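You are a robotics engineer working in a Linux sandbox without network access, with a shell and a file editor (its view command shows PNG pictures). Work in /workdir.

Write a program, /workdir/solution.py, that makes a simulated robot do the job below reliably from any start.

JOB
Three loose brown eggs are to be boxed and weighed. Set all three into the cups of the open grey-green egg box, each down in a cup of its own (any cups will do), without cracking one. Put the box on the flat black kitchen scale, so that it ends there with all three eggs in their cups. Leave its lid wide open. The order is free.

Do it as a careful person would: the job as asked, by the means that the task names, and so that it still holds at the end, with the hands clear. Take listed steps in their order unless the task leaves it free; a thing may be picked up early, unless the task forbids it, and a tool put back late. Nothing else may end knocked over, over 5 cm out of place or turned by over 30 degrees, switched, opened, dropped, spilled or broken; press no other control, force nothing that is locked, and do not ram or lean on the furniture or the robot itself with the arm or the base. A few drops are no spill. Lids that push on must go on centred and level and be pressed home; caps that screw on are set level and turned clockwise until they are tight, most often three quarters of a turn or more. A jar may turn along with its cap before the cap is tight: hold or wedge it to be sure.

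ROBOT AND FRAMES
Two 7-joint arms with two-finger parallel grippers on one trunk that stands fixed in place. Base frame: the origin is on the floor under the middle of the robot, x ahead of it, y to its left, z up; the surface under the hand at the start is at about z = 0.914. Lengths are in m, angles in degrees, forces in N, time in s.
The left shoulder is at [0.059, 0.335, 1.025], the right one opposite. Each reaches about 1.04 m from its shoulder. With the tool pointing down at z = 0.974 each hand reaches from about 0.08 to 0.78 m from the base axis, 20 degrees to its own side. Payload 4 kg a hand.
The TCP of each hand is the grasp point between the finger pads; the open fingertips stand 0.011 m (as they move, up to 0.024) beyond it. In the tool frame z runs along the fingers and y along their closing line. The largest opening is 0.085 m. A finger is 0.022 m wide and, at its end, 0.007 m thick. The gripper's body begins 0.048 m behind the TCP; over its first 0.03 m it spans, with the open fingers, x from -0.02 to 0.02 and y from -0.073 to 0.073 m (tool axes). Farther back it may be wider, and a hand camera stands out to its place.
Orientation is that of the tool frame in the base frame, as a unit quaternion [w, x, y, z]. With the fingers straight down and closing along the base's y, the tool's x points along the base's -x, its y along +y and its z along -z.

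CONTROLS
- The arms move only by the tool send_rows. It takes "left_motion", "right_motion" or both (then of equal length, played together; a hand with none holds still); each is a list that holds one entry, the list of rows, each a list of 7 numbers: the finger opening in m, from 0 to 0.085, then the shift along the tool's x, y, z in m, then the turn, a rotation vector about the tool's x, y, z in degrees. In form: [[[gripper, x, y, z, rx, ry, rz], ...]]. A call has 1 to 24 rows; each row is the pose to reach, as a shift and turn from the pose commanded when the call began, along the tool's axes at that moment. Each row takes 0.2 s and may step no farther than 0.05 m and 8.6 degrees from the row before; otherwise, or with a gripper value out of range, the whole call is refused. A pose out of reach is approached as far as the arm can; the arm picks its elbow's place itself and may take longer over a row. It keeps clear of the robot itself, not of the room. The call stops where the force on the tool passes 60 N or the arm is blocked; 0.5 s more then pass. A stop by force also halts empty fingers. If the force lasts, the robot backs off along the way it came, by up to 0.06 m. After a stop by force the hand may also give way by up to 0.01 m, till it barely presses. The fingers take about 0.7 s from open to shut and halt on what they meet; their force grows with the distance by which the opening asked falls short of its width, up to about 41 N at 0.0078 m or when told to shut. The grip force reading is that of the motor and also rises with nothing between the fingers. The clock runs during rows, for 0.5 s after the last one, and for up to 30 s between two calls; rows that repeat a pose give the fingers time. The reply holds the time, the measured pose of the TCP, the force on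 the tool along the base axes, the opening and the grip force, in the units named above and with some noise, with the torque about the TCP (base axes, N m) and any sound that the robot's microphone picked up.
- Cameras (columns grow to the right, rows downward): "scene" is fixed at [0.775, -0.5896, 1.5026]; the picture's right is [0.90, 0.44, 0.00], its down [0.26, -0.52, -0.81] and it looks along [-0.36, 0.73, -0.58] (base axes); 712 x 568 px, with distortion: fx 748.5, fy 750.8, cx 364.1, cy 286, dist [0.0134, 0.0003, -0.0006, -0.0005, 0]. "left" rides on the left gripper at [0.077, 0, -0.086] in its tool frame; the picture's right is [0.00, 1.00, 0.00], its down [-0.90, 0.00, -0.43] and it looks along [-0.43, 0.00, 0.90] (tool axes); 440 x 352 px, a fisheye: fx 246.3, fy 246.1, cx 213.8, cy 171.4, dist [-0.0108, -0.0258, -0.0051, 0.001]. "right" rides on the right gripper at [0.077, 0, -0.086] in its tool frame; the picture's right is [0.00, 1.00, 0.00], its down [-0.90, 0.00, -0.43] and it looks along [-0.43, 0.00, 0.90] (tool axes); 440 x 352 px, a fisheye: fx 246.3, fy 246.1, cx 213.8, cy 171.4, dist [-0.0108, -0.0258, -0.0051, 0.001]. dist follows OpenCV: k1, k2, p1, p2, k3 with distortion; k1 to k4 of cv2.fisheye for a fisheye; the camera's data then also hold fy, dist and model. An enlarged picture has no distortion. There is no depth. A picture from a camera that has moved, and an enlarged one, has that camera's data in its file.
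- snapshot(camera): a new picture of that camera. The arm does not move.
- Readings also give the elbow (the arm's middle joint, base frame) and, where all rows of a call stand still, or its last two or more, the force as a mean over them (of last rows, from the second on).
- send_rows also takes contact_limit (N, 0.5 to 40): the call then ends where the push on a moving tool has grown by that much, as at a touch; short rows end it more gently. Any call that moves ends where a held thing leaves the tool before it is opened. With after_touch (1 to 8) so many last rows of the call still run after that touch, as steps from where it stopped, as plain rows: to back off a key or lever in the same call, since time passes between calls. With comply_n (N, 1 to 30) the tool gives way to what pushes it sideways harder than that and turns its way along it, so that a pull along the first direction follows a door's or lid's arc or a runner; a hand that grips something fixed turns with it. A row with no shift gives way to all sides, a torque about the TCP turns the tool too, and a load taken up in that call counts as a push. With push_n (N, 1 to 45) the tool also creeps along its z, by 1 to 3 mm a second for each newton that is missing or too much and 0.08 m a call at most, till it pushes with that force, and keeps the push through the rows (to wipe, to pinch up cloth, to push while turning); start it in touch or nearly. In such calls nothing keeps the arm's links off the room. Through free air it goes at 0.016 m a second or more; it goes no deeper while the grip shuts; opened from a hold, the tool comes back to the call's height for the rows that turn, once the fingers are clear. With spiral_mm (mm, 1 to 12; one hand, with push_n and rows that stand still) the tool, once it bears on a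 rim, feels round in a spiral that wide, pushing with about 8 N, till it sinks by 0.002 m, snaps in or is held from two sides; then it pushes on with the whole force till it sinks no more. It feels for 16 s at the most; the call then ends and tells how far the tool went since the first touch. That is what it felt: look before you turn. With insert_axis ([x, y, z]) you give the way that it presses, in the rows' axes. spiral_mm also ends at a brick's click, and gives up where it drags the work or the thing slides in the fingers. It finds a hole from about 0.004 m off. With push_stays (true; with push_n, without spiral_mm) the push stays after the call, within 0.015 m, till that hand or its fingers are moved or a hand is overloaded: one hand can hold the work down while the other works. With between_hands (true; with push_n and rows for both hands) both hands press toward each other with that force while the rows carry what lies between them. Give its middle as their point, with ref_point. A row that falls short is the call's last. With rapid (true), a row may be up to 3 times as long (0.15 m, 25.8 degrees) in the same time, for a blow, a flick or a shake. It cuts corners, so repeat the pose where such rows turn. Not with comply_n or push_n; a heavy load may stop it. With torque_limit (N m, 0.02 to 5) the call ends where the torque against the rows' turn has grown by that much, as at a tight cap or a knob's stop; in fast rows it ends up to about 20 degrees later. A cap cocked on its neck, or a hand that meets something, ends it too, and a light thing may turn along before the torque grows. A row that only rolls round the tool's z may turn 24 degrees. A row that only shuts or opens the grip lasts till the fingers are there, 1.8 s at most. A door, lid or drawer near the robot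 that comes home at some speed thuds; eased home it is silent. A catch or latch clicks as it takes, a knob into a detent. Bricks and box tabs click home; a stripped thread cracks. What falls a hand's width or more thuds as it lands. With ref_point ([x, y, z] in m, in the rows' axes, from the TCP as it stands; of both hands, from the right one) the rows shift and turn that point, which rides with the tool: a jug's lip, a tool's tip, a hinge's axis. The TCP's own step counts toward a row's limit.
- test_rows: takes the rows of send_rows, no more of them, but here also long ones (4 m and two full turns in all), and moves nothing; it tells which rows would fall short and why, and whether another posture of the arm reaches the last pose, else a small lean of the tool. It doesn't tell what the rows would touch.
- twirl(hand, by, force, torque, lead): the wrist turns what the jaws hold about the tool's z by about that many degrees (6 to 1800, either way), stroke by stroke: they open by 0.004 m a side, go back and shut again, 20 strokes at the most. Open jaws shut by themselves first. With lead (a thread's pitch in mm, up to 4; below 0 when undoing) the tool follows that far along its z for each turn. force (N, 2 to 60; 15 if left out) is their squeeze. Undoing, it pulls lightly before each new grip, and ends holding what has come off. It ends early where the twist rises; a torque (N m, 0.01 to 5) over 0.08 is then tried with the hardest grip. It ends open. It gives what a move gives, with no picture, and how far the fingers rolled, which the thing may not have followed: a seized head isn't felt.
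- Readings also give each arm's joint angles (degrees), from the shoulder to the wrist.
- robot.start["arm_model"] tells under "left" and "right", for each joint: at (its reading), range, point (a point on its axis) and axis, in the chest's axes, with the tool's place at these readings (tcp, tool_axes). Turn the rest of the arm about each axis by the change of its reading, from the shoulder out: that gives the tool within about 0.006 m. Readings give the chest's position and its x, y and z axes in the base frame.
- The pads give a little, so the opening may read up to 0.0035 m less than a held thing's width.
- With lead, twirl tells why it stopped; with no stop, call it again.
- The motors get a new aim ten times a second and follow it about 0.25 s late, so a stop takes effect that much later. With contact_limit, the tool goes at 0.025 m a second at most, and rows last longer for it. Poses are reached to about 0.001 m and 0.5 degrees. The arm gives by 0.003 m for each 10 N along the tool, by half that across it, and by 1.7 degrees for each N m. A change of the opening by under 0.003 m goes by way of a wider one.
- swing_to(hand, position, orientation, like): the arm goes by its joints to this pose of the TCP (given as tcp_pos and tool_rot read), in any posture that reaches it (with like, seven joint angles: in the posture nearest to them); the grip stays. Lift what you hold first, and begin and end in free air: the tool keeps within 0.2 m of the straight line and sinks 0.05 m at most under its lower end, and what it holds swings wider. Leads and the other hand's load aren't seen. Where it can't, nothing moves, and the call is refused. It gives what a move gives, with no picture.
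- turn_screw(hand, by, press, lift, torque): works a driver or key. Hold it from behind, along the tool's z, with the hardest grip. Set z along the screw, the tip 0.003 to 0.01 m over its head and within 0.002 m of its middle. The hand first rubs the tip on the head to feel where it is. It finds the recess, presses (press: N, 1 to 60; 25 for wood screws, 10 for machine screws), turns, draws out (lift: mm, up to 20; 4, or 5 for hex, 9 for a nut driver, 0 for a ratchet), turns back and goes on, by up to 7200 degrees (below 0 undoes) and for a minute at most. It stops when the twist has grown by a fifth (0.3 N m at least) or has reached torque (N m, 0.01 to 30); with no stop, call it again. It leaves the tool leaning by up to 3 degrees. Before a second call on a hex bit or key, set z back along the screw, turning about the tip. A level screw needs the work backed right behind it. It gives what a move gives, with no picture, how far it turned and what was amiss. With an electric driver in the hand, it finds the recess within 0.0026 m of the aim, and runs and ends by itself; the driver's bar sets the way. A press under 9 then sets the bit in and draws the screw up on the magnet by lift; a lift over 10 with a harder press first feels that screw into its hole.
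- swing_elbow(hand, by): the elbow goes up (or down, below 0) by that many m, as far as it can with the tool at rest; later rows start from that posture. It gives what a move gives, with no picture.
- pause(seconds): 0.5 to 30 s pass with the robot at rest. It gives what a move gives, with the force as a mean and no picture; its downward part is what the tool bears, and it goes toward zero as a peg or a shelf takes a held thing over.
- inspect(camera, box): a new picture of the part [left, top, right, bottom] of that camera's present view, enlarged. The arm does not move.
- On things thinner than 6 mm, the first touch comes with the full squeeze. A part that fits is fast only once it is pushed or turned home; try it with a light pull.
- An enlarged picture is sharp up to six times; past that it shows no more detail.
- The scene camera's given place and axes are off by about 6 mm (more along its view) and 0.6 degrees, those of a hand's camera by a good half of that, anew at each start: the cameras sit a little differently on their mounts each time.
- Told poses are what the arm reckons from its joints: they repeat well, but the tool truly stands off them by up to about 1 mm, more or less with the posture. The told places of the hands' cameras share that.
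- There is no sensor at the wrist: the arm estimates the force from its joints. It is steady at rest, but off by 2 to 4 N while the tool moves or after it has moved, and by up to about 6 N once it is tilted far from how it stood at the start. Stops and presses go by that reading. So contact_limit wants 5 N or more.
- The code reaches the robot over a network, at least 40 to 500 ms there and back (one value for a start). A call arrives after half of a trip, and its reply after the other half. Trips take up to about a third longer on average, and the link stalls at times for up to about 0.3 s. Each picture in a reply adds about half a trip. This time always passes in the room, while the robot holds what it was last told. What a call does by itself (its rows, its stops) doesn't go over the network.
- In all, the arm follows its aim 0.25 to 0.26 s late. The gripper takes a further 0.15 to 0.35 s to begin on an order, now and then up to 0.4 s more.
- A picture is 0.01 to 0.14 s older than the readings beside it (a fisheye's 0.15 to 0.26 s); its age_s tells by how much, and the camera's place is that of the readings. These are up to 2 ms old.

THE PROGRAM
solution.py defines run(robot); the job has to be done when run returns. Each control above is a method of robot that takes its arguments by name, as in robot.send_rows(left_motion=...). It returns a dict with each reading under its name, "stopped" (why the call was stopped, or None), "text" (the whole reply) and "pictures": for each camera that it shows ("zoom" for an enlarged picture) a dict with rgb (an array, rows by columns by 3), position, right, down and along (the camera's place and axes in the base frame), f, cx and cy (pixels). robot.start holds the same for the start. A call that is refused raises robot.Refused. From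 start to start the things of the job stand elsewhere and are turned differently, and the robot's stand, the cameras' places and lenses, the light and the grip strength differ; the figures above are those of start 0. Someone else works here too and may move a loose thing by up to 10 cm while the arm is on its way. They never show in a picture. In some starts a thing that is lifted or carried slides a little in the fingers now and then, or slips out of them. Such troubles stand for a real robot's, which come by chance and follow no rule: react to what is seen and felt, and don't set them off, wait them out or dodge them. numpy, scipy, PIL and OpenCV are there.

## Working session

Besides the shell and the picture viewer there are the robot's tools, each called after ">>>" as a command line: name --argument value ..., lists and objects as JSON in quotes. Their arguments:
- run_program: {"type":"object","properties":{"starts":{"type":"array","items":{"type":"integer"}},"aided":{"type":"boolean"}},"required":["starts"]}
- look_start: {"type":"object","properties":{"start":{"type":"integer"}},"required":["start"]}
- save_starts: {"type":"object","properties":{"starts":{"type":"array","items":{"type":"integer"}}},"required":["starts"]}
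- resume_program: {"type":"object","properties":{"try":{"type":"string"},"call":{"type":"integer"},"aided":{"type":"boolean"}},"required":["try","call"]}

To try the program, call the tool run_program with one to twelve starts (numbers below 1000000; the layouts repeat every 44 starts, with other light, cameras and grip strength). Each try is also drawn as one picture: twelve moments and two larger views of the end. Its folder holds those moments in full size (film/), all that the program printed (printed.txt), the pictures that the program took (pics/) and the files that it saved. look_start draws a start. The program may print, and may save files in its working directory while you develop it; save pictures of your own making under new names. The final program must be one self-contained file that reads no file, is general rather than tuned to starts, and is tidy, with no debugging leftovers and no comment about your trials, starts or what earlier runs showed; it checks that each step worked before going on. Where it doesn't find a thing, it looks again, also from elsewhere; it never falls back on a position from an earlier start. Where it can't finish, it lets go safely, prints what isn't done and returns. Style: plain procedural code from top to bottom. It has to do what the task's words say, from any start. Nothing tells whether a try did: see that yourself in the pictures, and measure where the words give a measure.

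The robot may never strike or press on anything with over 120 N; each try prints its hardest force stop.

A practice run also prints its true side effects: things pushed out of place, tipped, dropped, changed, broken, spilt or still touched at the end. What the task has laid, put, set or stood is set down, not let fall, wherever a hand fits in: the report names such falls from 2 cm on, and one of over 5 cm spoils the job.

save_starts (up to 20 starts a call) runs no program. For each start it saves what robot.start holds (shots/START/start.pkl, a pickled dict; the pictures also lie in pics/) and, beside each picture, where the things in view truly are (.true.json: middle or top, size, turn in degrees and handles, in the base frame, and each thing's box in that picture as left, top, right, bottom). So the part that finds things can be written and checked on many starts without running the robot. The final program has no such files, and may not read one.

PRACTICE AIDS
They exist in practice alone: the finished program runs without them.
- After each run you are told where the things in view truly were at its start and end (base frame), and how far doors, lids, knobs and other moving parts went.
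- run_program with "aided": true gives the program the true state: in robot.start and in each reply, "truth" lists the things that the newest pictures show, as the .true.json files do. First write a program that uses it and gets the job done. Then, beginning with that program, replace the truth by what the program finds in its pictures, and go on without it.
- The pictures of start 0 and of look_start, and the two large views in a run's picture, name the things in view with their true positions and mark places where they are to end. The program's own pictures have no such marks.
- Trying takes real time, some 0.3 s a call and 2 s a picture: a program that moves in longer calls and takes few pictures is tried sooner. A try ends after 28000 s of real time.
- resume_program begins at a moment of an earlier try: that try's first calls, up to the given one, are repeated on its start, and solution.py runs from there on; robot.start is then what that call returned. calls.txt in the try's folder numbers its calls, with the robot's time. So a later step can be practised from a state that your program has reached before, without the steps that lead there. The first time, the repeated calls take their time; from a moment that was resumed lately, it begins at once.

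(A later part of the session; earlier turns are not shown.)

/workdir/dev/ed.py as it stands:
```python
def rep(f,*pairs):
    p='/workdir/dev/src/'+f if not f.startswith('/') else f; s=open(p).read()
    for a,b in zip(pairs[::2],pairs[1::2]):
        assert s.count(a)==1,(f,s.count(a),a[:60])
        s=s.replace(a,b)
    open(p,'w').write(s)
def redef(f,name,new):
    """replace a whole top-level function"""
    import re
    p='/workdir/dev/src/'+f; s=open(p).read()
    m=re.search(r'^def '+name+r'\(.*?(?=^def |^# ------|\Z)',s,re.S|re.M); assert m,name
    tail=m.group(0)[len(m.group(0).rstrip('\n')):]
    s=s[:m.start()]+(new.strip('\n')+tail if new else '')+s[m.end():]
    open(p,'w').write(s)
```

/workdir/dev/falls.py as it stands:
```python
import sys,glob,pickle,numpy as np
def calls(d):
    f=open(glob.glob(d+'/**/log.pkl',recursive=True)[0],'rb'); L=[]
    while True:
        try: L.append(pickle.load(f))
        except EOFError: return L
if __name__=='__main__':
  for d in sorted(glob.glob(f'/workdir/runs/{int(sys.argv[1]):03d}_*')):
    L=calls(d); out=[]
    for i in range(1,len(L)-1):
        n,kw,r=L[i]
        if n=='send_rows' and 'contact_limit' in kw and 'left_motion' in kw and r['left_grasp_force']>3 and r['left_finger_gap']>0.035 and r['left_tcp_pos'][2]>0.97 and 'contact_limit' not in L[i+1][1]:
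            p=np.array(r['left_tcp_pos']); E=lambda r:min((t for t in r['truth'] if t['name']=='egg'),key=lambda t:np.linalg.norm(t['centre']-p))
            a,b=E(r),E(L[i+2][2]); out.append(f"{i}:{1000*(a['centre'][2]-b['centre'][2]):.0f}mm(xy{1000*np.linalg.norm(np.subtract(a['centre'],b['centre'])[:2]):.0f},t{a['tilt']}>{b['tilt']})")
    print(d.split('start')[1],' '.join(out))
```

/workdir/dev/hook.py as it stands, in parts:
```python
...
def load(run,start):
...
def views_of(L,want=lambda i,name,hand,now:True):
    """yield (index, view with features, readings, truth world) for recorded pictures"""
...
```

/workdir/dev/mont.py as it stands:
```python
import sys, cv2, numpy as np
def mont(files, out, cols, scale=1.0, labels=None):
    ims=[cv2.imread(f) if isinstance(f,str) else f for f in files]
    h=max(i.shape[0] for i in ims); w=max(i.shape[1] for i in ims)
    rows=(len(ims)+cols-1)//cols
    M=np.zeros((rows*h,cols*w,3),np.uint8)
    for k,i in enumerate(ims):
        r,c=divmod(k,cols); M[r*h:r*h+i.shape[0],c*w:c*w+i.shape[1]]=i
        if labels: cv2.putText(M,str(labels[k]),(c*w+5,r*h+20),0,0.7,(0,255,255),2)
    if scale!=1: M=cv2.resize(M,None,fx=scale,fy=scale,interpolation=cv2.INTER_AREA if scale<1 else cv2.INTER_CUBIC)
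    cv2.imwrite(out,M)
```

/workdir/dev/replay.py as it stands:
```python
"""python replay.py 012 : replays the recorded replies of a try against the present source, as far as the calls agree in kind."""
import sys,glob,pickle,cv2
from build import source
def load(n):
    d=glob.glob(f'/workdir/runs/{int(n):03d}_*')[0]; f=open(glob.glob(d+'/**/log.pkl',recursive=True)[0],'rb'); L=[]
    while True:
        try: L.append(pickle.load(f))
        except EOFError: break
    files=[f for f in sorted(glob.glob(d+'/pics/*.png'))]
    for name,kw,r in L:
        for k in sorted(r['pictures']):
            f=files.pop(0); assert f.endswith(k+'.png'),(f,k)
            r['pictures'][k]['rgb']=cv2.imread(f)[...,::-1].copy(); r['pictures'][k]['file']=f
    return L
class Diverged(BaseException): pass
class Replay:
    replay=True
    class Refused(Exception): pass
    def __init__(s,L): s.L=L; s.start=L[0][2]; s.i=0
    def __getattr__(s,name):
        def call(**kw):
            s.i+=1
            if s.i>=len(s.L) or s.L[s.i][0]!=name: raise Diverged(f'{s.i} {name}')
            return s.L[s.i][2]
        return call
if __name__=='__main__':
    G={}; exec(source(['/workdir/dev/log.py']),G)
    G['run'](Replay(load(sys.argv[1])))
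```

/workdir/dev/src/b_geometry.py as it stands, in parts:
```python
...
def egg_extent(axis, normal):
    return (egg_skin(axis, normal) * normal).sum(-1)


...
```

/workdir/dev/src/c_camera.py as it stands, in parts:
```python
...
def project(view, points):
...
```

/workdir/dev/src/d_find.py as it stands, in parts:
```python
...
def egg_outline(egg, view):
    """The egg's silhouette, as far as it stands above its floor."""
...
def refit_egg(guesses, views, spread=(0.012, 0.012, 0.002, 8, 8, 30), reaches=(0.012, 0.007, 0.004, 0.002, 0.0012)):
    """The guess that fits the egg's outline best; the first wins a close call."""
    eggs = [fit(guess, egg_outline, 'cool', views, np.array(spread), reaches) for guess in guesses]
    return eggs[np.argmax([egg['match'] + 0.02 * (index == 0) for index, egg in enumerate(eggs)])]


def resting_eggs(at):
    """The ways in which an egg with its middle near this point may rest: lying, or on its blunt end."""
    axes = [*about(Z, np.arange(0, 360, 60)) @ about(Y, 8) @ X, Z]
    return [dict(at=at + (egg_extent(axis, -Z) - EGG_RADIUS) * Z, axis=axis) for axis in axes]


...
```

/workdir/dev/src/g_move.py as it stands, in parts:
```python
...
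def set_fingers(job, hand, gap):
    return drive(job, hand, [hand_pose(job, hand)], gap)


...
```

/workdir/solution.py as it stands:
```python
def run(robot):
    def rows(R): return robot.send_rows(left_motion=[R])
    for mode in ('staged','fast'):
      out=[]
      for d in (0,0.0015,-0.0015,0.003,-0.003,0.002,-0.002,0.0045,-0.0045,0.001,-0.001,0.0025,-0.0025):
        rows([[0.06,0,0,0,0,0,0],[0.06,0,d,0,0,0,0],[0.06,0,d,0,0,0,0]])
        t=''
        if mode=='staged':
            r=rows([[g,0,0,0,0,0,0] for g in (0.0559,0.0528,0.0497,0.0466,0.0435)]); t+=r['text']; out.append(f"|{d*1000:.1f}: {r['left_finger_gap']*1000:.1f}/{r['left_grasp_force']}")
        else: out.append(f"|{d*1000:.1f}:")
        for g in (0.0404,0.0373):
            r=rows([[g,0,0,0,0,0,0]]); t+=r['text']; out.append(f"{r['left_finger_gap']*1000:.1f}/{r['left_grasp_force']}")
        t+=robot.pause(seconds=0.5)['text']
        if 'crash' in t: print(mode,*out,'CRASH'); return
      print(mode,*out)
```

>>> resume_program --try "019_start101" --call 82

```text
start 101: the program ran to its end; ended at 337 s after 117 calls; force stops 0; side effects: eggs egg3 is still touched; picture: runs/028_start101/film.png
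truly, at the start (base frame, m): egg middle [0.592, 0.104, 0.933], turned 149.0 degrees; egg box middle [0.595, -0.134, 0.943], turned 129.0 degrees; egg middle [0.388, -0.035, 0.941], turned 94.0 degrees; egg middle [0.365, -0.324, 0.933], turned 130.0 degrees; kitchen scale pan top [0.673, 0.23, 0.932], turned -90.0 degrees; egg box lid middle [0.507, -0.206, 0.935], turned to 150.0 degrees (shut 0.0, open 150.0); trivet middle [0.44, 0.62, 0.923], turned -90.0 degrees; tea towel middle [0.399, 0.31, 0.917], its own corners [[0.304, 0.172, 0.915], [0.31, 0.171, 0.917], [0.31, 0.181, 0.918], [0.307, 0.183, 0.919]], 26% lying open; skimmer middle [0.715, -0.385, 0.923], turned 1.0 degrees; oven glove middle [0.699, 0.471, 0.928], turned 5.0 degrees
truly, at the end (base frame, m): egg middle [0.692, 0.281, 0.963], turned -106.0 degrees; egg box middle [0.673, 0.227, 0.949], turned -134.0 degrees; egg middle [0.388, -0.035, 0.941], turned 94.0 degrees; egg middle [0.357, -0.328, 0.933], turned 120.0 degrees; kitchen scale pan top [0.673, 0.23, 0.932], turned -90.0 degrees; skimmer middle [0.715, -0.385, 0.923], turned 1.0 degrees; raw chicken nugget middle [0.6, -0.57, 0.933], turned -89.0 degrees; raw chicken nugget middle [0.642, -0.536, 0.933], turned 94.0 degrees; raw chicken nugget middle [0.69, -0.536, 0.933], turned -87.0 degrees; dinner plate middle [0.665, -0.57, 0.926], turned -90.0 degrees; raw chicken nugget middle [0.642, -0.604, 0.933], turned -93.0 degrees; raw chicken nugget middle [0.691, -0.605, 0.932], turned 87.0 degrees; raw chicken nugget middle [0.733, -0.57, 0.934], turned 91.0 degrees
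truly, parts that move: egg box lid turns from 0 (shut) to 150 (open) degrees: 150 at the start, 150 to 150 on the way, 150 at the end
staged |0.0: 43.7/0.1 42.1/3.0 42.1/17.6 |1.5: 43.7/0.2 42.1/3.9 41.7/13.1 |-1.5: 43.7/0.0 42.1/3.0 42.1/17.4 |3.0: 43.7/0.1 42.1/3.6 42.1/17.7 |-3.0: 43.7/0.0 41.0/0.1 40.6/9.2 |2.0: 43.3/0.0 40.6/0.0 40.2/8.4 |-2.0: 44.1/0.1 41.0/0.0 40.2/7.2 |4.5: 43.3/0.1 40.6/0.1 40.2/8.4 |-4.5: 44.1/0.1 40.2/0.2 40.2/8.2 |1.0: 43.3/0.0 40.6/0.0 40.2/7.8 |-1.0: 44.1/0.1 41.0/0.2 39.8/5.4 |2.5: 43.3/0.2 40.6/0.1 39.8/7.6 |-2.5: 44.1/0.6 41.0/0.0 39.8/8.4
fast |0.0: 40.2/0.0 39.8/8.0 |1.5: 40.2/0.0 39.8/7.5 |-1.5: 40.2/0.2 39.8/8.0 |3.0: 40.2/0.1 39.8/7.7 |-3.0: 40.2/0.0 39.8/7.9 |2.0: 40.2/0.3 39.8/8.7 |-2.0: 40.6/0.0 39.8/8.0 |4.5: 40.2/0.0 39.8/8.0 |-4.5: 40.2/0.1 39.8/8.2 |1.0: 40.2/0.1 39.8/8.5 |-1.0: 40.2/0.0 39.8/7.6 |2.5: 40.2/0.2 39.8/7.8 |-2.5: 40.2/0.0 39.8/7.9
```

```bash
cd /workdir/dev; cat > probe.py <<'E'
import os,re
def run(robot):
    k=int(open('/workdir/dev/k.txt').read()) if os.path.exists('/workdir/dev/k.txt') else None
    seq=SEQ
    out=[]
    for g in seq:
        r=robot.send_rows(left_motion=[[[g/1000,0,0,0,0,0,0]]]); out.append(f"|{g}: t{r['clock']} {r['left_finger_gap']*1000:.1f}/{r['left_grasp_force']}"); t=r['text']
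        for _ in range(3 if g<43 else 0):
            r=robot.pause(seconds=0.5); out.append(f"{r['left_finger_gap']*1000:.1f}/{r['left_grasp_force']}"); t+=r['text']
        if 'crash' in t: out.append('CRASH'); break
    print(*out)
E
sed -i '/k=int/d; /^import os/d' probe.py; sed 's/SEQ/(37.3,)/' probe.py > /workdir/solution.py
```

```text
(no output)
```

>>> resume_program --try "019_start101" --call 82

```text
start 101: the program ran to its end; ended at 158 s after 4 calls; force stops 0; side effects: eggs egg3 is still touched; picture: runs/029_start101/film.png
truly, at the start (base frame, m): egg middle [0.592, 0.104, 0.933], turned 149.0 degrees; egg box middle [0.595, -0.134, 0.943], turned 129.0 degrees; egg middle [0.388, -0.035, 0.941], turned 94.0 degrees; egg middle [0.365, -0.324, 0.933], turned 130.0 degrees; kitchen scale pan top [0.673, 0.23, 0.932], turned -90.0 degrees; egg box lid middle [0.507, -0.206, 0.935], turned to 150.0 degrees (shut 0.0, open 150.0); trivet middle [0.44, 0.62, 0.923], turned -90.0 degrees; tea towel middle [0.399, 0.31, 0.917], its own corners [[0.304, 0.172, 0.915], [0.31, 0.171, 0.917], [0.31, 0.181, 0.918], [0.307, 0.183, 0.919]], 26% lying open; skimmer middle [0.715, -0.385, 0.923], turned 1.0 degrees; oven glove middle [0.699, 0.471, 0.928], turned 5.0 degrees
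truly, at the end (base frame, m): egg middle [0.692, 0.281, 0.963], turned -106.0 degrees; egg box middle [0.673, 0.227, 0.949], turned -134.0 degrees; egg middle [0.388, -0.035, 0.941], turned 94.0 degrees; egg middle [0.366, -0.324, 0.933], turned 130.0 degrees; kitchen scale pan top [0.673, 0.23, 0.932], turned -90.0 degrees; skimmer middle [0.715, -0.385, 0.923], turned 1.0 degrees; raw chicken nugget middle [0.6, -0.57, 0.933], turned -89.0 degrees; raw chicken nugget middle [0.642, -0.536, 0.933], turned 94.0 degrees; raw chicken nugget middle [0.69, -0.536, 0.933], turned -87.0 degrees; dinner plate middle [0.665, -0.57, 0.926], turned -90.0 degrees; raw chicken nugget middle [0.642, -0.604, 0.933], turned -93.0 degrees; raw chicken nugget middle [0.691, -0.605, 0.932], turned 87.0 degrees; raw chicken nugget middle [0.733, -0.57, 0.934], turned 91.0 degrees
truly, parts that move: egg box lid turns from 0 (shut) to 150 (open) degrees: 150 at the start, 150 to 150 on the way, 150 at the end
|37.3: t153.7 42.1/15.7 42.1/15.4 42.1/15.7 42.1/15.9
```

```bash
cd /workdir/dev; sed 's/SEQ/(41.3,)/' probe.py > /workdir/solution.py
```

```text
(no output)
```

>>> resume_program --try "019_start101" --call 82

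```text
start 101: the program ran to its end; ended at 157 s after 4 calls; force stops 0; side effects: eggs egg3 is still touched; picture: runs/030_start101/film.png
truly, at the start (base frame, m): egg middle [0.592, 0.104, 0.933], turned 149.0 degrees; egg box middle [0.595, -0.134, 0.943], turned 129.0 degrees; egg middle [0.388, -0.035, 0.941], turned 94.0 degrees; egg middle [0.365, -0.324, 0.933], turned 130.0 degrees; kitchen scale pan top [0.673, 0.23, 0.932], turned -90.0 degrees; egg box lid middle [0.507, -0.206, 0.935], turned to 150.0 degrees (shut 0.0, open 150.0); trivet middle [0.44, 0.62, 0.923], turned -90.0 degrees; tea towel middle [0.399, 0.31, 0.917], its own corners [[0.304, 0.172, 0.915], [0.31, 0.171, 0.917], [0.31, 0.181, 0.918], [0.307, 0.183, 0.919]], 26% lying open; skimmer middle [0.715, -0.385, 0.923], turned 1.0 degrees; oven glove middle [0.699, 0.471, 0.928], turned 5.0 degrees
truly, at the end (base frame, m): egg middle [0.692, 0.281, 0.963], turned -106.0 degrees; egg box middle [0.673, 0.227, 0.949], turned -134.0 degrees; egg middle [0.388, -0.035, 0.941], turned 94.0 degrees; egg middle [0.366, -0.324, 0.933], turned 131.0 degrees; kitchen scale pan top [0.673, 0.23, 0.932], turned -90.0 degrees; skimmer middle [0.715, -0.385, 0.923], turned 1.0 degrees; raw chicken nugget middle [0.6, -0.57, 0.933], turned -89.0 degrees; raw chicken nugget middle [0.642, -0.536, 0.933], turned 94.0 degrees; raw chicken nugget middle [0.69, -0.536, 0.933], turned -87.0 degrees; dinner plate middle [0.665, -0.57, 0.926], turned -90.0 degrees; raw chicken nugget middle [0.642, -0.604, 0.933], turned -93.0 degrees; raw chicken nugget middle [0.691, -0.605, 0.932], turned 87.0 degrees; raw chicken nugget middle [0.733, -0.57, 0.934], turned 91.0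 degrees
truly, parts that move: egg box lid turns from 0 (shut) to 150 (open) degrees: 150 at the start, 150 to 150 on the way, 150 at the end
|41.3: t153.0 42.1/0.0 42.1/0.1 42.1/0.0 42.1/0.1
```

```bash
cd /workdir/dev; sed 's/SEQ/(48,40.4)/' probe.py > /workdir/solution.py
```

```text
(no output)
```

>>> resume_program --try "019_start101" --call 82

```text
start 101: the program ran to its end; ended at 159 s after 5 calls; force stops 0; side effects: eggs egg3 is still touched; picture: runs/031_start101/film.png
truly, at the start (base frame, m): egg middle [0.592, 0.104, 0.933], turned 149.0 degrees; egg box middle [0.595, -0.134, 0.943], turned 129.0 degrees; egg middle [0.388, -0.035, 0.941], turned 94.0 degrees; egg middle [0.365, -0.324, 0.933], turned 130.0 degrees; kitchen scale pan top [0.673, 0.23, 0.932], turned -90.0 degrees; egg box lid middle [0.507, -0.206, 0.935], turned to 150.0 degrees (shut 0.0, open 150.0); trivet middle [0.44, 0.62, 0.923], turned -90.0 degrees; tea towel middle [0.399, 0.31, 0.917], its own corners [[0.304, 0.172, 0.915], [0.31, 0.171, 0.917], [0.31, 0.181, 0.918], [0.307, 0.183, 0.919]], 26% lying open; skimmer middle [0.715, -0.385, 0.923], turned 1.0 degrees; oven glove middle [0.699, 0.471, 0.928], turned 5.0 degrees
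truly, at the end (base frame, m): egg middle [0.692, 0.281, 0.963], turned -106.0 degrees; egg box middle [0.673, 0.227, 0.949], turned -134.0 degrees; egg middle [0.388, -0.035, 0.941], turned 94.0 degrees; egg middle [0.365, -0.324, 0.933], turned 131.0 degrees; kitchen scale pan top [0.673, 0.23, 0.932], turned -90.0 degrees; skimmer middle [0.715, -0.385, 0.923], turned 1.0 degrees; raw chicken nugget middle [0.6, -0.57, 0.933], turned -89.0 degrees; raw chicken nugget middle [0.642, -0.536, 0.933], turned 94.0 degrees; raw chicken nugget middle [0.69, -0.536, 0.933], turned -87.0 degrees; dinner plate middle [0.665, -0.57, 0.926], turned -90.0 degrees; raw chicken nugget middle [0.642, -0.604, 0.933], turned -93.0 degrees; raw chicken nugget middle [0.691, -0.605, 0.932], turned 87.0 degrees; raw chicken nugget middle [0.733, -0.57, 0.934], turned 91.0 degrees
truly, parts that move: egg box lid turns from 0 (shut) to 150 (open) degrees: 150 at the start, 150 to 150 on the way, 150 at the end
|48: t153.0 48.0/0.0 |40.4: t154.6 42.1/38.1 42.1/3.6 42.1/3.8 42.1/3.1
```

```bash
cd /workdir/dev; python - <<'E'
from falls import calls
import glob,numpy as np
L=calls('/workdir/runs/020_start101')
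for n in ('snapshot','inspect'):
    r=[r for m,k,r in L if m==n][0]; print(n,list(r),r['text'][:300])
# durations of closing calls
for run in (15,17,18,20):
  for d in sorted(glob.glob(f'/workdir/runs/{run:03d}_*'))[:6]:
    L=calls(d); out=[]
    for i in range(1,len(L)):
        n,kw,r=L[i]
        if n=='send_rows':
            h='left' if 'left_motion' in kw else 'right'; m=kw[h+'_motion'][0]
            if len(m)==1 and 0.03<m[0][0]<0.045 and 'clock' in L[i-1][2]:
                out.append(f"{m[0][0]*1000:.1f}/{r[h+'_finger_gap']*1000:.1f}/{r[h+'_grasp_force']}/{r['clock']-L[i-1][2]['clock']:.1f}s")
    print(d.split('start')[1],' '.join(out))
E
cat > probe.py <<'E'
def run(robot):
    r=robot.send_rows(left_motion=[[[0.048,0,0,0,0,0,0]]])
    t=robot.test_rows(left_motion=[[[0.048,0,0,0,0,0,0]]]); print(list(t), t['text'])
E
cp probe.py /workdir/solution.py
```

```text
snapshot ['stopped', 'text', 'taken', 'truth', 'pictures'] taken
inspect ['stopped', 'text', '2.56 times; it has an f, cx and cy of its own', 'truth', 'pictures'] 2.56 times; it has an f, cx and cy of its own
56 40.5/40.9/1.6/1.2s 37.4/40.9/17.7/1.1s 40.4/40.9/0.0/1.2s 37.3/40.9/16.6/1.5s 40.4/40.9/1.6/1.4s 37.3/40.9/17.1/1.3s 40.4/40.3/0.1/1.3s 37.3/40.3/12.3/1.2s 40.4/40.3/1.0/1.3s 37.3/40.3/11.9/1.7s
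57 40.4/40.8/0.0/1.2s 37.3/40.8/9.3/1.3s 41.1/41.6/0.2/1.4s 38.0/41.6/10.9/1.2s 40.4/40.8/0.8/1.4s 37.3/40.8/11.6/1.0s
58 40.4/40.3/0.3/1.3s 37.3/40.3/12.6/1.3s 40.5/41.4/4.0/1.3s 37.4/41.4/18.6/1.1s 40.4/40.7/1.3/1.5s 37.3/40.7/13.1/1.4s 40.4/41.0/2.0/1.3s 37.3/41.0/18.6/1.4s
59 40.4/40.3/0.3/1.4s 37.3/40.3/4.9/1.1s 40.4/41.3/1.5/1.4s 37.3/41.3/7.8/1.1s 40.4/40.8/0.7/1.5s 37.3/40.8/7.2/1.4s 40.4/40.8/1.0/1.3s 37.3/40.8/7.6/1.2s
60 40.4/40.3/0.7/1.6s 37.3/40.3/8.9/1.4s 40.4/40.8/0.1/1.5s 37.3/40.8/9.0/1.4s 40.5/40.3/0.1/1.4s 37.4/40.0/6.3/1.6s
61 40.4/41.3/0.6/1.7s 37.3/41.3/18.1/1.4s 40.4/40.8/1.8/1.4s 37.3/40.8/15.0/1.9s 40.4/40.8/0.1/1.6s 37.3/40.8/14.1/1.6s 40.4/40.8/1.5/1.4s 37.3/41.3/15.5/1.7s
68 40.4/41.8/0.5/1.5s 37.3/41.8/8.7/1.2s 40.5/41.0/1.6/1.4s 37.4/41.0/8.5/1.5s 40.4/40.0/0.2/1.4s 37.3/40.0/4.2/1.5s 34.2/40.0/11.4/1.7s 40.4/40.3/0.0/1.4s 37.3/40.0/3.9/1.5s 34.2/40.0/11.6/1.3s
69 41.0/41.5/1.6/1.5s 37.9/41.5/10.7/1.5s 40.4/40.3/0.0/1.4s 37.3/40.3/6.8/1.6s 40.4/40.3/0.3/1.5s 37.3/40.3/7.7/1.5s 40.4/40.3/0.2/1.5s 37.3/40.3/7.6/1.6s
70 40.4/40.8/1.2/1.3s 37.3/40.8/12.6/1.4s 40.4/41.6/2.7/1.4s 37.3/41.2/15.1/1.4s 40.4/40.4/0.2/1.5s 37.3/40.4/9.0/1.3s 40.4/40.8/1.0/1.3s 37.3/40.8/12.3/1.4s
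71 40.4/40.7/1.0/1.5s 37.3/40.7/11.8/1.4s 37.3/40.7/12.2/1.0s 40.4/40.5/0.1/1.3s 37.3/40.5/9.5/1.4s 40.5/41.1/2.0/1.4s 37.4/41.1/11.9/1.1s
72 40.4/41.3/0.6/1.2s 37.3/40.8/17.3/1.7s 40.4/40.5/0.0/1.4s 37.3/40.5/13.7/1.4s 40.4/40.5/0.9/1.2s 37.3/40.5/13.8/1.2s 40.4/40.8/0.0/1.2s 37.3/40.8/16.6/1.3s 40.4/40.8/1.4/1.2s 37.3/40.8/14.9/1.8s
73 40.4/40.8/1.8/1.5s 37.3/40.8/11.6/1.3s 40.4/42.0/3.6/1.3s 37.3/41.5/16.0/1.1s 40.4/40.4/0.1/1.5s 37.3/40.4/8.6/1.5s
80 40.4/40.8/1.7/1.4s 37.3/40.8/18.1/1.2s 37.3/37.7/0.9/1.1s 40.4/41.1/2.7/1.1s 37.3/41.1/18.7/1.2s 40.4/41.5/4.2/1.2s 37.3/41.5/23.6/1.1s 40.4/41.1/2.0/1.2s 37.3/41.1/18.5/1.1s
81 40.4/40.9/1.0/1.3s 37.3/40.9/16.7/1.2s 37.3/37.5/0.1/1.2s 40.4/41.2/2.0/1.4s 37.3/40.9/16.0/1.3s 40.4/40.3/0.0/1.3s 37.3/40.3/11.7/1.2s 40.5/41.2/0.0/1.2s 37.4/40.9/16.9/1.4s
82 33.7/33.3/0.1/1.3s
83 40.4/40.9/0.1/1.7s 37.3/40.0/8.3/1.8s 41.1/41.6/1.2/1.5s 38.0/41.6/13.4/1.5s 38.0/38.3/0.0/1.6s 40.4/40.9/0.7/1.5s 37.3/40.9/13.0/1.5s 37.3/40.9/12.6/1.1s
84 40.4/41.7/1.7/1.2s 37.3/41.7/9.2/1.2s 40.4/41.1/1.2/1.2s 37.3/41.1/9.0/1.3s 40.4/39.9/0.0/1.2s 37.3/39.9/5.4/1.4s 40.4/40.5/0.1/1.4s 37.3/39.9/5.2/1.4s
85 40.4/40.8/0.2/1.2s 37.3/40.3/8.2/1.0s 40.4/40.3/0.1/1.2s 37.3/40.1/5.3/1.3s 37.3/37.2/0.1/1.4s 40.4/40.8/0.8/1.2s 37.3/40.8/6.7/1.2s
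101 40.4/41.0/0.7/1.4s 37.3/41.0/8.7/1.2s 40.4/42.1/3.9/1.4s 37.3/41.7/14.6/1.2s 40.4/41.7/1.0/1.4s 37.3/41.3/12.2/1.3s
```

>>> resume_program --try "019_start101" --call 82

```text
start 101: the program ran to its end; ended at 153 s after 2 calls; force stops 0; side effects: none; picture: runs/032_start101/film.png
truly, at the start (base frame, m): egg middle [0.592, 0.104, 0.933], turned 149.0 degrees; egg box middle [0.595, -0.134, 0.943], turned 129.0 degrees; egg middle [0.388, -0.035, 0.941], turned 94.0 degrees; egg middle [0.365, -0.324, 0.933], turned 130.0 degrees; kitchen scale pan top [0.673, 0.23, 0.932], turned -90.0 degrees; egg box lid middle [0.507, -0.206, 0.935], turned to 150.0 degrees (shut 0.0, open 150.0); trivet middle [0.44, 0.62, 0.923], turned -90.0 degrees; tea towel middle [0.399, 0.31, 0.917], its own corners [[0.304, 0.172, 0.915], [0.31, 0.171, 0.917], [0.31, 0.181, 0.918], [0.307, 0.183, 0.919]], 26% lying open; skimmer middle [0.715, -0.385, 0.923], turned 1.0 degrees; oven glove middle [0.699, 0.471, 0.928], turned 5.0 degrees
truly, at the end (base frame, m): egg middle [0.692, 0.281, 0.963], turned -106.0 degrees; egg box middle [0.673, 0.227, 0.949], turned -134.0 degrees; egg middle [0.388, -0.035, 0.941], turned 94.0 degrees; egg middle [0.365, -0.324, 0.933], turned 130.0 degrees; kitchen scale pan top [0.673, 0.23, 0.932], turned -90.0 degrees; skimmer middle [0.715, -0.385, 0.923], turned 1.0 degrees; raw chicken nugget middle [0.6, -0.57, 0.933], turned -89.0 degrees; raw chicken nugget middle [0.642, -0.536, 0.933], turned 94.0 degrees; raw chicken nugget middle [0.69, -0.536, 0.933], turned -87.0 degrees; dinner plate middle [0.665, -0.57, 0.926], turned -90.0 degrees; raw chicken nugget middle [0.642, -0.604, 0.933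], turned -93.0 degrees; raw chicken nugget middle [0.691, -0.605, 0.932], turned 87.0 degrees; raw chicken nugget middle [0.733, -0.57, 0.934], turned 91.0 degrees
truly, parts that move: egg box lid turns from 0 (shut) to 150 (open) degrees: 150 at the start, 150 to 150 on the way, 150 at the end
['stopped', 'text', 'every row is in reach', 'pictures'] every row is in reach
```

```bash
cd /workdir/dev; cat > probe.py <<'E'
def run(robot):
    def rows(R): return robot.send_rows(left_motion=[R])
    def still(g): return rows([[g,0,0,0,0,0,0]])
    for g in (0.055,0.05,0.046): still(g)
    w=still(0.0385)['left_finger_gap']; sg=1
    for short in (0.005,0.004,0.003,0.0022,0.0017,0.0012,0.0007):
      out=[]
      for k in range(8):
        still(w+(0.006,0.018)[k%2]); sg=-sg
        r=rows([[w-short,0,0,0.0003*sg,0,0,0]]); t=r['text']; s=f"|{r['left_finger_gap']*1000:.1f}:{r['left_grasp_force']:.0f}"
        for _ in range(2):
            sg=-sg; r=robot.pause(seconds=0.5); t+=r['text']; s+=f",{r['left_grasp_force']:.0f}"
        out.append(s)
        if 'crash' in t: print(short,*out,'CRASH'); return
        w=r['left_finger_gap']; sg=-sg if k%2 else sg
      print(short,*out)
E
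cp probe.py /workdir/solution.py
```

```text
(no output)
```

>>> resume_program --try "019_start101" --call 82

```text
start 101: the program ran to its end; ended at 461 s after 228 calls; force stops 0; side effects: none; picture: runs/033_start101/film.png
truly, at the start (base frame, m): egg middle [0.592, 0.104, 0.933], turned 149.0 degrees; egg box middle [0.595, -0.134, 0.943], turned 129.0 degrees; egg middle [0.388, -0.035, 0.941], turned 94.0 degrees; egg middle [0.365, -0.324, 0.933], turned 130.0 degrees; kitchen scale pan top [0.673, 0.23, 0.932], turned -90.0 degrees; egg box lid middle [0.507, -0.206, 0.935], turned to 150.0 degrees (shut 0.0, open 150.0); trivet middle [0.44, 0.62, 0.923], turned -90.0 degrees; tea towel middle [0.399, 0.31, 0.917], its own corners [[0.304, 0.172, 0.915], [0.31, 0.171, 0.917], [0.31, 0.181, 0.918], [0.307, 0.183, 0.919]], 26% lying open; skimmer middle [0.715, -0.385, 0.923], turned 1.0 degrees; oven glove middle [0.699, 0.471, 0.928], turned 5.0 degrees
truly, at the end (base frame, m): egg middle [0.692, 0.281, 0.963], turned -106.0 degrees; egg box middle [0.673, 0.227, 0.949], turned -134.0 degrees; egg middle [0.388, -0.035, 0.941], turned 94.0 degrees; egg middle [0.365, -0.325, 0.933], turned 130.0 degrees; kitchen scale pan top [0.673, 0.23, 0.932], turned -90.0 degrees; skimmer middle [0.715, -0.385, 0.923], turned 1.0 degrees; raw chicken nugget middle [0.6, -0.57, 0.933], turned -89.0 degrees; raw chicken nugget middle [0.642, -0.536, 0.933], turned 94.0 degrees; raw chicken nugget middle [0.69, -0.536, 0.933], turned -87.0 degrees; dinner plate middle [0.665, -0.57, 0.926], turned -90.0 degrees; raw chicken nugget middle [0.642, -0.604, 0.933], turned -93.0 degrees; raw chicken nugget middle [0.691, -0.605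, 0.932], turned 87.0 degrees; raw chicken nugget middle [0.733, -0.57, 0.934], turned 91.0 degrees
truly, parts that move: egg box lid turns from 0 (shut) to 150 (open) degrees: 150 at the start, 150 to 150 on the way, 150 at the end
0.005 |42.1:16,16,16 |42.1:17,16,17 |42.1:16,16,16 |42.1:16,16,16 |42.1:16,16,17 |42.1:16,15,16 |42.1:16,16,17 |42.1:16,16,16
0.004 |42.1:12,13,13 |42.1:12,12,12 |41.7:11,11,12 |42.1:12,12,13 |42.1:12,13,12 |42.1:12,11,12 |42.1:12,12,12 |42.1:12,12,12
0.003 |42.1:9,9,8 |42.1:8,8,8 |42.1:8,8,7 |42.1:8,8,8 |42.1:8,8,7 |42.1:8,8,8 |42.1:8,8,8 |42.1:8,8,8
0.0022 |42.1:5,5,5 |42.1:4,4,4 |42.1:4,4,4 |42.1:4,4,4 |42.1:4,4,4 |42.1:4,4,4 |42.1:4,4,4 |42.1:5,5,5
0.0017 |42.1:4,4,4 |42.1:4,4,4 |42.1:4,4,4 |42.1:4,4,4 |42.1:4,4,4 |42.1:4,4,4 |42.1:4,5,4 |42.1:4,4,4
0.0012 |42.1:1,1,0 |42.1:4,3,3 |42.1:1,1,0 |42.1:3,3,3 |42.1:1,1,1 |42.1:3,2,2 |42.1:1,1,1 |42.1:3,3,3
0.0007 |42.1:1,1,1 |42.1:0,0,0 |42.1:0,0,0 |42.1:0,0,0 |42.1:0,0,0 |42.1:0,0,0 |42.1:0,0,0 |42.1:0,0,0
```

```bash
cd /workdir/dev; cat > probe.py <<'E'
def run(robot):
    def rows(R): return robot.send_rows(left_motion=[R])
    def still(g): return rows([[g,0,0,0,0,0,0]])
    for g in (0.055,0.05,0.046): still(g)
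    w=still(0.0385)['left_finger_gap']; sg=1
    for short in (0.004,0.0028,0.0017,0.0012,0.0017):
      out=[]
      for d in (0.0015,-0.0015,0.002,-0.002,0.003,-0.003,0.001,-0.001):
        g=w+0.012
        rows([[g,0,0,0,0,0,0]]+[[g,0,d,0,0,0,0]]*2); sg=-sg
        r=rows([[w-short,0,0,0.0003*sg,0,0,0]]); t=r['text']; s=f"|{d*1000:.1f} {w*1000:.1f}>{r['left_finger_gap']*1000:.1f}:{r['left_grasp_force']:.0f}"
        for _ in range(2):
            r=robot.pause(seconds=0.5); t+=r['text']; s+=f",{r['left_grasp_force']:.0f}"
        out.append(s)
        if 'crash' in t: print(short,*out,'CRASH'); return
        w=r['left_finger_gap']
      print(short,*out)
E
cp probe.py /workdir/solution.py
```

```text
(no output)
```

>>> resume_program --try "019_start101" --call 82

```text
start 101: the program ran to its end; ended at 389 s after 164 calls; force stops 0; side effects: eggs egg3 is still touched; picture: runs/034_start101/film.png
truly, at the start (base frame, m): egg middle [0.592, 0.104, 0.933], turned 149.0 degrees; egg box middle [0.595, -0.134, 0.943], turned 129.0 degrees; egg middle [0.388, -0.035, 0.941], turned 94.0 degrees; egg middle [0.365, -0.324, 0.933], turned 130.0 degrees; kitchen scale pan top [0.673, 0.23, 0.932], turned -90.0 degrees; egg box lid middle [0.507, -0.206, 0.935], turned to 150.0 degrees (shut 0.0, open 150.0); trivet middle [0.44, 0.62, 0.923], turned -90.0 degrees; tea towel middle [0.399, 0.31, 0.917], its own corners [[0.304, 0.172, 0.915], [0.31, 0.171, 0.917], [0.31, 0.181, 0.918], [0.307, 0.183, 0.919]], 26% lying open; skimmer middle [0.715, -0.385, 0.923], turned 1.0 degrees; oven glove middle [0.699, 0.471, 0.928], turned 5.0 degrees
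truly, at the end (base frame, m): egg middle [0.692, 0.281, 0.963], turned -106.0 degrees; egg box middle [0.673, 0.227, 0.949], turned -134.0 degrees; egg middle [0.388, -0.035, 0.941], turned 94.0 degrees; egg middle [0.363, -0.325, 0.933], turned 122.0 degrees; kitchen scale pan top [0.673, 0.23, 0.932], turned -90.0 degrees; skimmer middle [0.715, -0.385, 0.923], turned 1.0 degrees; raw chicken nugget middle [0.6, -0.57, 0.933], turned -89.0 degrees; raw chicken nugget middle [0.642, -0.536, 0.933], turned 94.0 degrees; raw chicken nugget middle [0.69, -0.536, 0.933], turned -87.0 degrees; dinner plate middle [0.665, -0.57, 0.926], turned -90.0 degrees; raw chicken nugget middle [0.642, -0.604, 0.933], turned -93.0 degrees; raw chicken nugget middle [0.691, -0.605, 0.932], turned 87.0 degrees; raw chicken nugget middle [0.733, -0.57, 0.934], turned 91.0 degrees
truly, parts that move: egg box lid turns from 0 (shut) to 150 (open) degrees: 150 at the start, 150 to 150 on the way, 150 at the end
0.004 |1.5 41.7>41.7:12,12,12 |-1.5 42.1>42.1:12,12,13 |2.0 42.1>42.1:12,12,12 |-2.0 42.1>42.1:12,12,12 |3.0 42.1>42.1:13,13,13 |-3.0 42.1>42.1:12,12,12 |1.0 42.1>42.1:12,12,12 |-1.0 42.1>42.1:12,12,12
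0.0028 |1.5 42.1>42.1:5,5,6 |-1.5 42.1>42.1:8,7,7 |2.0 42.1>42.1:8,9,8 |-2.0 42.1>42.1:7,8,7 |3.0 42.1>42.1:9,8,8 |-3.0 42.1>42.1:8,8,8 |1.0 42.1>42.1:8,8,8 |-1.0 42.1>42.1:8,8,8
0.0017 |1.5 42.1>42.1:5,5,5 |-1.5 42.1>42.1:4,4,4 |2.0 42.1>42.1:4,4,4 |-2.0 42.1>42.1:4,4,4 |3.0 42.1>42.1:4,4,4 |-3.0 42.1>41.7:4,3,4 |1.0 41.7>42.1:4,4,4 |-1.0 42.1>42.1:4,4,4
0.0012 |1.5 42.1>41.7:2,1,1 |-1.5 41.7>41.7:3,3,3 |2.0 41.7>41.7:4,4,4 |-2.0 41.7>41.7:3,3,4 |3.0 41.7>41.7:4,4,5 |-3.0 41.7>41.7:3,4,3 |1.0 41.7>41.7:1,1,1 |-1.0 41.7>41.7:3,3,3
0.0017 |1.5 41.7>41.7:4,4,4 |-1.5 41.7>41.7:4,4,4 |2.0 41.7>41.7:4,4,4 |-2.0 41.7>41.7:4,4,3 |3.0 41.7>41.7:4,4,4 |-3.0 41.7>41.7:4,4,4 |1.0 41.7>41.7:4,5,4 |-1.0 41.7>41.7:4,4,4
```

```bash
cd /workdir/dev; cat > probe.py <<'E'
def run(robot):
    out=[]
    for g in SEQ:
        r=robot.send_rows(left_motion=[[[g/1000,0,0,0.0001*(g<43),0,0,0]]]); out.append(f"|{g}: t{r['clock']} {r['left_finger_gap']*1000:.1f}/{r['left_grasp_force']}"); t=r['text']
        for _ in range(3 if g<43 else 0):
            r=robot.pause(seconds=0.5); out.append(f"t{r['clock']} {r['left_finger_gap']*1000:.1f}/{r['left_grasp_force']}"); t+=r['text']
        if 'crash' in t: out.append('CRASH'); break
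    print(*out)
E
sed 's/SEQ/(44.5,40.4)/' probe.py > /workdir/solution.py
```

```text
(no output)
```

>>> resume_program --try "019_start101" --call 82

```text
start 101: the program ran to its end; ended at 163 s after 5 calls; force stops 0; side effects: eggs egg3 is still touched; picture: runs/035_start101/film.png
truly, at the start (base frame, m): egg middle [0.592, 0.104, 0.933], turned 149.0 degrees; egg box middle [0.595, -0.134, 0.943], turned 129.0 degrees; egg middle [0.388, -0.035, 0.941], turned 94.0 degrees; egg middle [0.365, -0.324, 0.933], turned 130.0 degrees; kitchen scale pan top [0.673, 0.23, 0.932], turned -90.0 degrees; egg box lid middle [0.507, -0.206, 0.935], turned to 150.0 degrees (shut 0.0, open 150.0); trivet middle [0.44, 0.62, 0.923], turned -90.0 degrees; tea towel middle [0.399, 0.31, 0.917], its own corners [[0.304, 0.172, 0.915], [0.31, 0.171, 0.917], [0.31, 0.181, 0.918], [0.307, 0.183, 0.919]], 26% lying open; skimmer middle [0.715, -0.385, 0.923], turned 1.0 degrees; oven glove middle [0.699, 0.471, 0.928], turned 5.0 degrees
truly, at the end (base frame, m): egg middle [0.692, 0.281, 0.963], turned -106.0 degrees; egg box middle [0.673, 0.227, 0.949], turned -134.0 degrees; egg middle [0.388, -0.035, 0.941], turned 94.0 degrees; egg middle [0.366, -0.324, 0.933], turned 130.0 degrees; kitchen scale pan top [0.673, 0.23, 0.932], turned -90.0 degrees; skimmer middle [0.715, -0.385, 0.923], turned 1.0 degrees; raw chicken nugget middle [0.6, -0.57, 0.933], turned -89.0 degrees; raw chicken nugget middle [0.642, -0.536, 0.933], turned 94.0 degrees; raw chicken nugget middle [0.69, -0.536, 0.933], turned -87.0 degrees; dinner plate middle [0.665, -0.57, 0.926], turned -90.0 degrees; raw chicken nugget middle [0.642, -0.604, 0.933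], turned -93.0 degrees; raw chicken nugget middle [0.691, -0.605, 0.932], turned 87.0 degrees; raw chicken nugget middle [0.733, -0.57, 0.934], turned 91.0 degrees
truly, parts that move: egg box lid turns from 0 (shut) to 150 (open) degrees: 150 at the start, 150 to 150 on the way, 150 at the end
|44.5: t153.0 44.9/0.0 |40.4: t158.8 42.1/2.9 t160.1 42.1/3.1 t161.4 42.1/3.0 t162.7 42.1/1.9
```

```bash
cd /workdir/dev; sed 's/SEQ/(39.5,)/' probe.py > /workdir/solution.py
```

```text
(no output)
```

>>> resume_program --try "019_start101" --call 82

```text
start 101: the program ran to its end; ended at 157 s after 4 calls; force stops 0; side effects: eggs egg3 is still touched; picture: runs/036_start101/film.png
truly, at the start (base frame, m): egg middle [0.592, 0.104, 0.933], turned 149.0 degrees; egg box middle [0.595, -0.134, 0.943], turned 129.0 degrees; egg middle [0.388, -0.035, 0.941], turned 94.0 degrees; egg middle [0.365, -0.324, 0.933], turned 130.0 degrees; kitchen scale pan top [0.673, 0.23, 0.932], turned -90.0 degrees; egg box lid middle [0.507, -0.206, 0.935], turned to 150.0 degrees (shut 0.0, open 150.0); trivet middle [0.44, 0.62, 0.923], turned -90.0 degrees; tea towel middle [0.399, 0.31, 0.917], its own corners [[0.304, 0.172, 0.915], [0.31, 0.171, 0.917], [0.31, 0.181, 0.918], [0.307, 0.183, 0.919]], 26% lying open; skimmer middle [0.715, -0.385, 0.923], turned 1.0 degrees; oven glove middle [0.699, 0.471, 0.928], turned 5.0 degrees
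truly, at the end (base frame, m): egg middle [0.692, 0.281, 0.963], turned -106.0 degrees; egg box middle [0.673, 0.227, 0.949], turned -134.0 degrees; egg middle [0.388, -0.035, 0.941], turned 94.0 degrees; egg middle [0.366, -0.324, 0.933], turned 130.0 degrees; kitchen scale pan top [0.673, 0.23, 0.932], turned -90.0 degrees; skimmer middle [0.715, -0.385, 0.923], turned 1.0 degrees; raw chicken nugget middle [0.6, -0.57, 0.933], turned -89.0 degrees; raw chicken nugget middle [0.642, -0.536, 0.933], turned 94.0 degrees; raw chicken nugget middle [0.69, -0.536, 0.933], turned -87.0 degrees; dinner plate middle [0.665, -0.57, 0.926], turned -90.0 degrees; raw chicken nugget middle [0.642, -0.604, 0.933], turned -93.0 degrees; raw chicken nugget middle [0.691, -0.605, 0.932], turned 87.0 degrees; raw chicken nugget middle [0.733, -0.57, 0.934], turned 91.0 degrees
truly, parts that move: egg box lid turns from 0 (shut) to 150 (open) degrees: 150 at the start, 150 to 150 on the way, 150 at the end
|39.5: t153.0 42.1/5.2 t154.3 42.1/5.6 t155.6 42.1/6.0 t156.8 42.1/5.9
```

```bash
cd /workdir/dev; sed 's/SEQ/(37.3,)/' probe.py > /workdir/solution.py
```

```text
(no output)
```

>>> resume_program --try "019_start101" --call 82

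```text
start 101: the program ran to its end; ended at 158 s after 4 calls; force stops 0; side effects: eggs egg3 is still touched; picture: runs/037_start101/film.png
truly, at the start (base frame, m): egg middle [0.592, 0.104, 0.933], turned 149.0 degrees; egg box middle [0.595, -0.134, 0.943], turned 129.0 degrees; egg middle [0.388, -0.035, 0.941], turned 94.0 degrees; egg middle [0.365, -0.324, 0.933], turned 130.0 degrees; kitchen scale pan top [0.673, 0.23, 0.932], turned -90.0 degrees; egg box lid middle [0.507, -0.206, 0.935], turned to 150.0 degrees (shut 0.0, open 150.0); trivet middle [0.44, 0.62, 0.923], turned -90.0 degrees; tea towel middle [0.399, 0.31, 0.917], its own corners [[0.304, 0.172, 0.915], [0.31, 0.171, 0.917], [0.31, 0.181, 0.918], [0.307, 0.183, 0.919]], 26% lying open; skimmer middle [0.715, -0.385, 0.923], turned 1.0 degrees; oven glove middle [0.699, 0.471, 0.928], turned 5.0 degrees
truly, at the end (base frame, m): egg middle [0.692, 0.281, 0.963], turned -106.0 degrees; egg box middle [0.673, 0.227, 0.949], turned -134.0 degrees; egg middle [0.388, -0.035, 0.941], turned 94.0 degrees; egg middle [0.366, -0.324, 0.933], turned 130.0 degrees; kitchen scale pan top [0.673, 0.23, 0.932], turned -90.0 degrees; skimmer middle [0.715, -0.385, 0.923], turned 1.0 degrees; raw chicken nugget middle [0.6, -0.57, 0.933], turned -89.0 degrees; raw chicken nugget middle [0.642, -0.536, 0.933], turned 94.0 degrees; raw chicken nugget middle [0.69, -0.536, 0.933], turned -87.0 degrees; dinner plate middle [0.665, -0.57, 0.926], turned -90.0 degrees; raw chicken nugget middle [0.642, -0.604, 0.933], turned -93.0 degrees; raw chicken nugget middle [0.691, -0.605, 0.932], turned 87.0 degrees; raw chicken nugget middle [0.733, -0.57, 0.934], turned 91.0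 degrees
truly, parts that move: egg box lid turns from 0 (shut) to 150 (open) degrees: 150 at the start, 150 to 150 on the way, 150 at the end
|37.3: t153.7 42.1/15.4 t155.0 42.1/15.8 t156.3 42.1/16.2 t157.5 42.1/16.1
```

```bash
cd /workdir/dev; python - <<'E'
from falls import calls
import glob,numpy as np
tab=[]; n=0
for d in sorted(glob.glob(f'/workdir/runs/0[012]*')):
    if not glob.glob(d+'/**/log.pkl',recursive=True): continue
    try: L=calls(d)
    except Exception as e: continue
    full={}; pts={'left':[],'right':[]}; last=None
    for i in range(1,len(L)):
        nm,kw,r=L[i]
        if nm=='send_rows':
            h='left' if 'left_motion' in kw else 'right'; m=kw[h+'_motion'][0]
            if len(m)==1 and L[i-1][0]=='send_rows' and not np.any(np.abs(m[0][1:])>1e-6):
                dt=r['clock']-L[i-1][2]['clock']; s=1000*(r[h+'_finger_gap']-m[0][0]); F=r[h+'_grasp_force']
                if m[0][0]==0 and F>10: full[h]=F
                if 0.03<m[0][0]<0.045 and L[i-1][2][h+'_finger_gap']>m[0][0]:
                    n+=1
                    if s>2: pts[h].append((s,F))
                    if dt>2.05: print(d[-14:],i,f"asked {m[0][0]*1000:.1f} from {L[i-1][2][h+'_finger_gap']*1000:.1f} short {s:.1f} F {F} dt {dt:.1f}")
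    for h in pts:
        if pts[h] and h in full:
            p=np.array(pts[h]); tab.append((full[h],np.mean(p[:,1]/(p[:,0]-1)),h[0],d[-3:]))
print(n)
print(' '.join(f"{a:.0f}:{b:.1f}{h}" for a,b,h,d in sorted(tab)))
E
```

```text
330
20:2.5l 21:2.4r 21:2.6l 21:2.9l 21:3.0l 21:4.5l 22:2.4l 23:3.6l 23:2.9l 23:2.7l 24:2.5l 24:4.2l 25:3.3l 26:3.4r 26:3.1l 26:4.1l 28:4.1l 28:4.0l 28:3.8l 29:3.2l 30:4.4l 30:5.1l 31:3.3l 33:5.0l 34:4.1l 35:4.5l 35:3.8l 36:4.2l 36:3.9l 36:4.7l 36:3.3r 36:3.7l 37:3.7r 37:4.4l 37:6.4l 38:4.6l 38:4.9l 39:4.6l 39:5.7l 40:4.4l 40:4.5l 41:3.9l 42:6.3l 42:6.3l 42:6.6l 43:6.3r 43:6.5l 45:7.0l 45:6.5l
```

```bash
cd /workdir/dev; python - <<'E'
from ed import *
redef('h_act.py','grip_egg','''
def grip_egg(job, hand, width):
    """Close in on the egg until the pads press lightly, far short of what cracks a shell.

    The fingers stop short of the shell, then meet it in one step: to end only just on it can make the drive kick.
    """
    for gap in [*np.arange(width + 0.001, job['gap'][hand] - 0.003, 0.0042)[::-1], width - 0.0042, width - 0.0073]:
        touching = job['now'][hand + '_grasp_force'] > 1.2
        set_fingers(job, hand, job['gap'][hand] - 0.0031 if touching else gap)
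        if job['now'][hand + '_grasp_force'] > 4.5:
            return True
    return False
''')
E
cat > v83.py <<'E'
from hook import *
L=load(18,83)
for i,v,now,w in views_of(L,lambda i,n,h,now:i==85):
    egg=dict(at=np.array([0.361,-0.183,0.937]),axis=Z)
    guesses=[egg]+resting_eggs(egg['at']-(egg_extent(egg['axis'],-Z)-EGG_RADIUS)*Z)
    ims=[]
    for g in guesses:
        e=refit_egg([g],[v]); print(e['at'],e['axis'],round(e['match'],2),e['seen'])
    im=cv2.resize(v['rgb'][...,::-1],None,fx=2,fy=2,interpolation=cv2.INTER_CUBIC)
    for e,c in ((refit_egg([egg],[v]),(0,255,0)),(refit_egg(guesses,[v]),(0,0,255))):
        for p in project(e['views'][0],egg_outline(e,e['views'][0])[0]):
            if np.isfinite(p).all(): cv2.circle(im,tuple(np.int32(2*p+0.5)),1,c,-1)
    c=cv2.resize(np.uint8(np.clip(np.nan_to_num(v['cool'])*400+160,0,255)),None,fx=2,fy=2)
    cv2.imwrite('a.png',np.hstack([im[100:,200:700],np.dstack([c]*3)[100:,200:700]]))
E
OMP_NUM_THREADS=1 python v83.py
```

```text
[ 0.361 -0.186  0.937] [-0.177  0.02   0.984] 0.81 1.0
[ 0.351 -0.188  0.936] [ 0.994  0.109 -0.031] 0.74 1.0
[ 0.36  -0.186  0.936] [ 0.572  0.808 -0.143] 0.39 1.0
[ 0.36  -0.186  0.937] [-0.884  0.455 -0.111] 0.72 1.0
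[ 0.361 -0.186  0.936] [-0.988 -0.056 -0.145] 0.85 1.0
[ 0.36  -0.186  0.936] [-0.921 -0.373 -0.114] 0.78 1.0
[ 0.351 -0.18   0.936] [ 0.734 -0.666 -0.135] 0.55 1.0
[ 0.361 -0.186  0.937] [-0.177  0.02   0.984] 0.81 1.0
```

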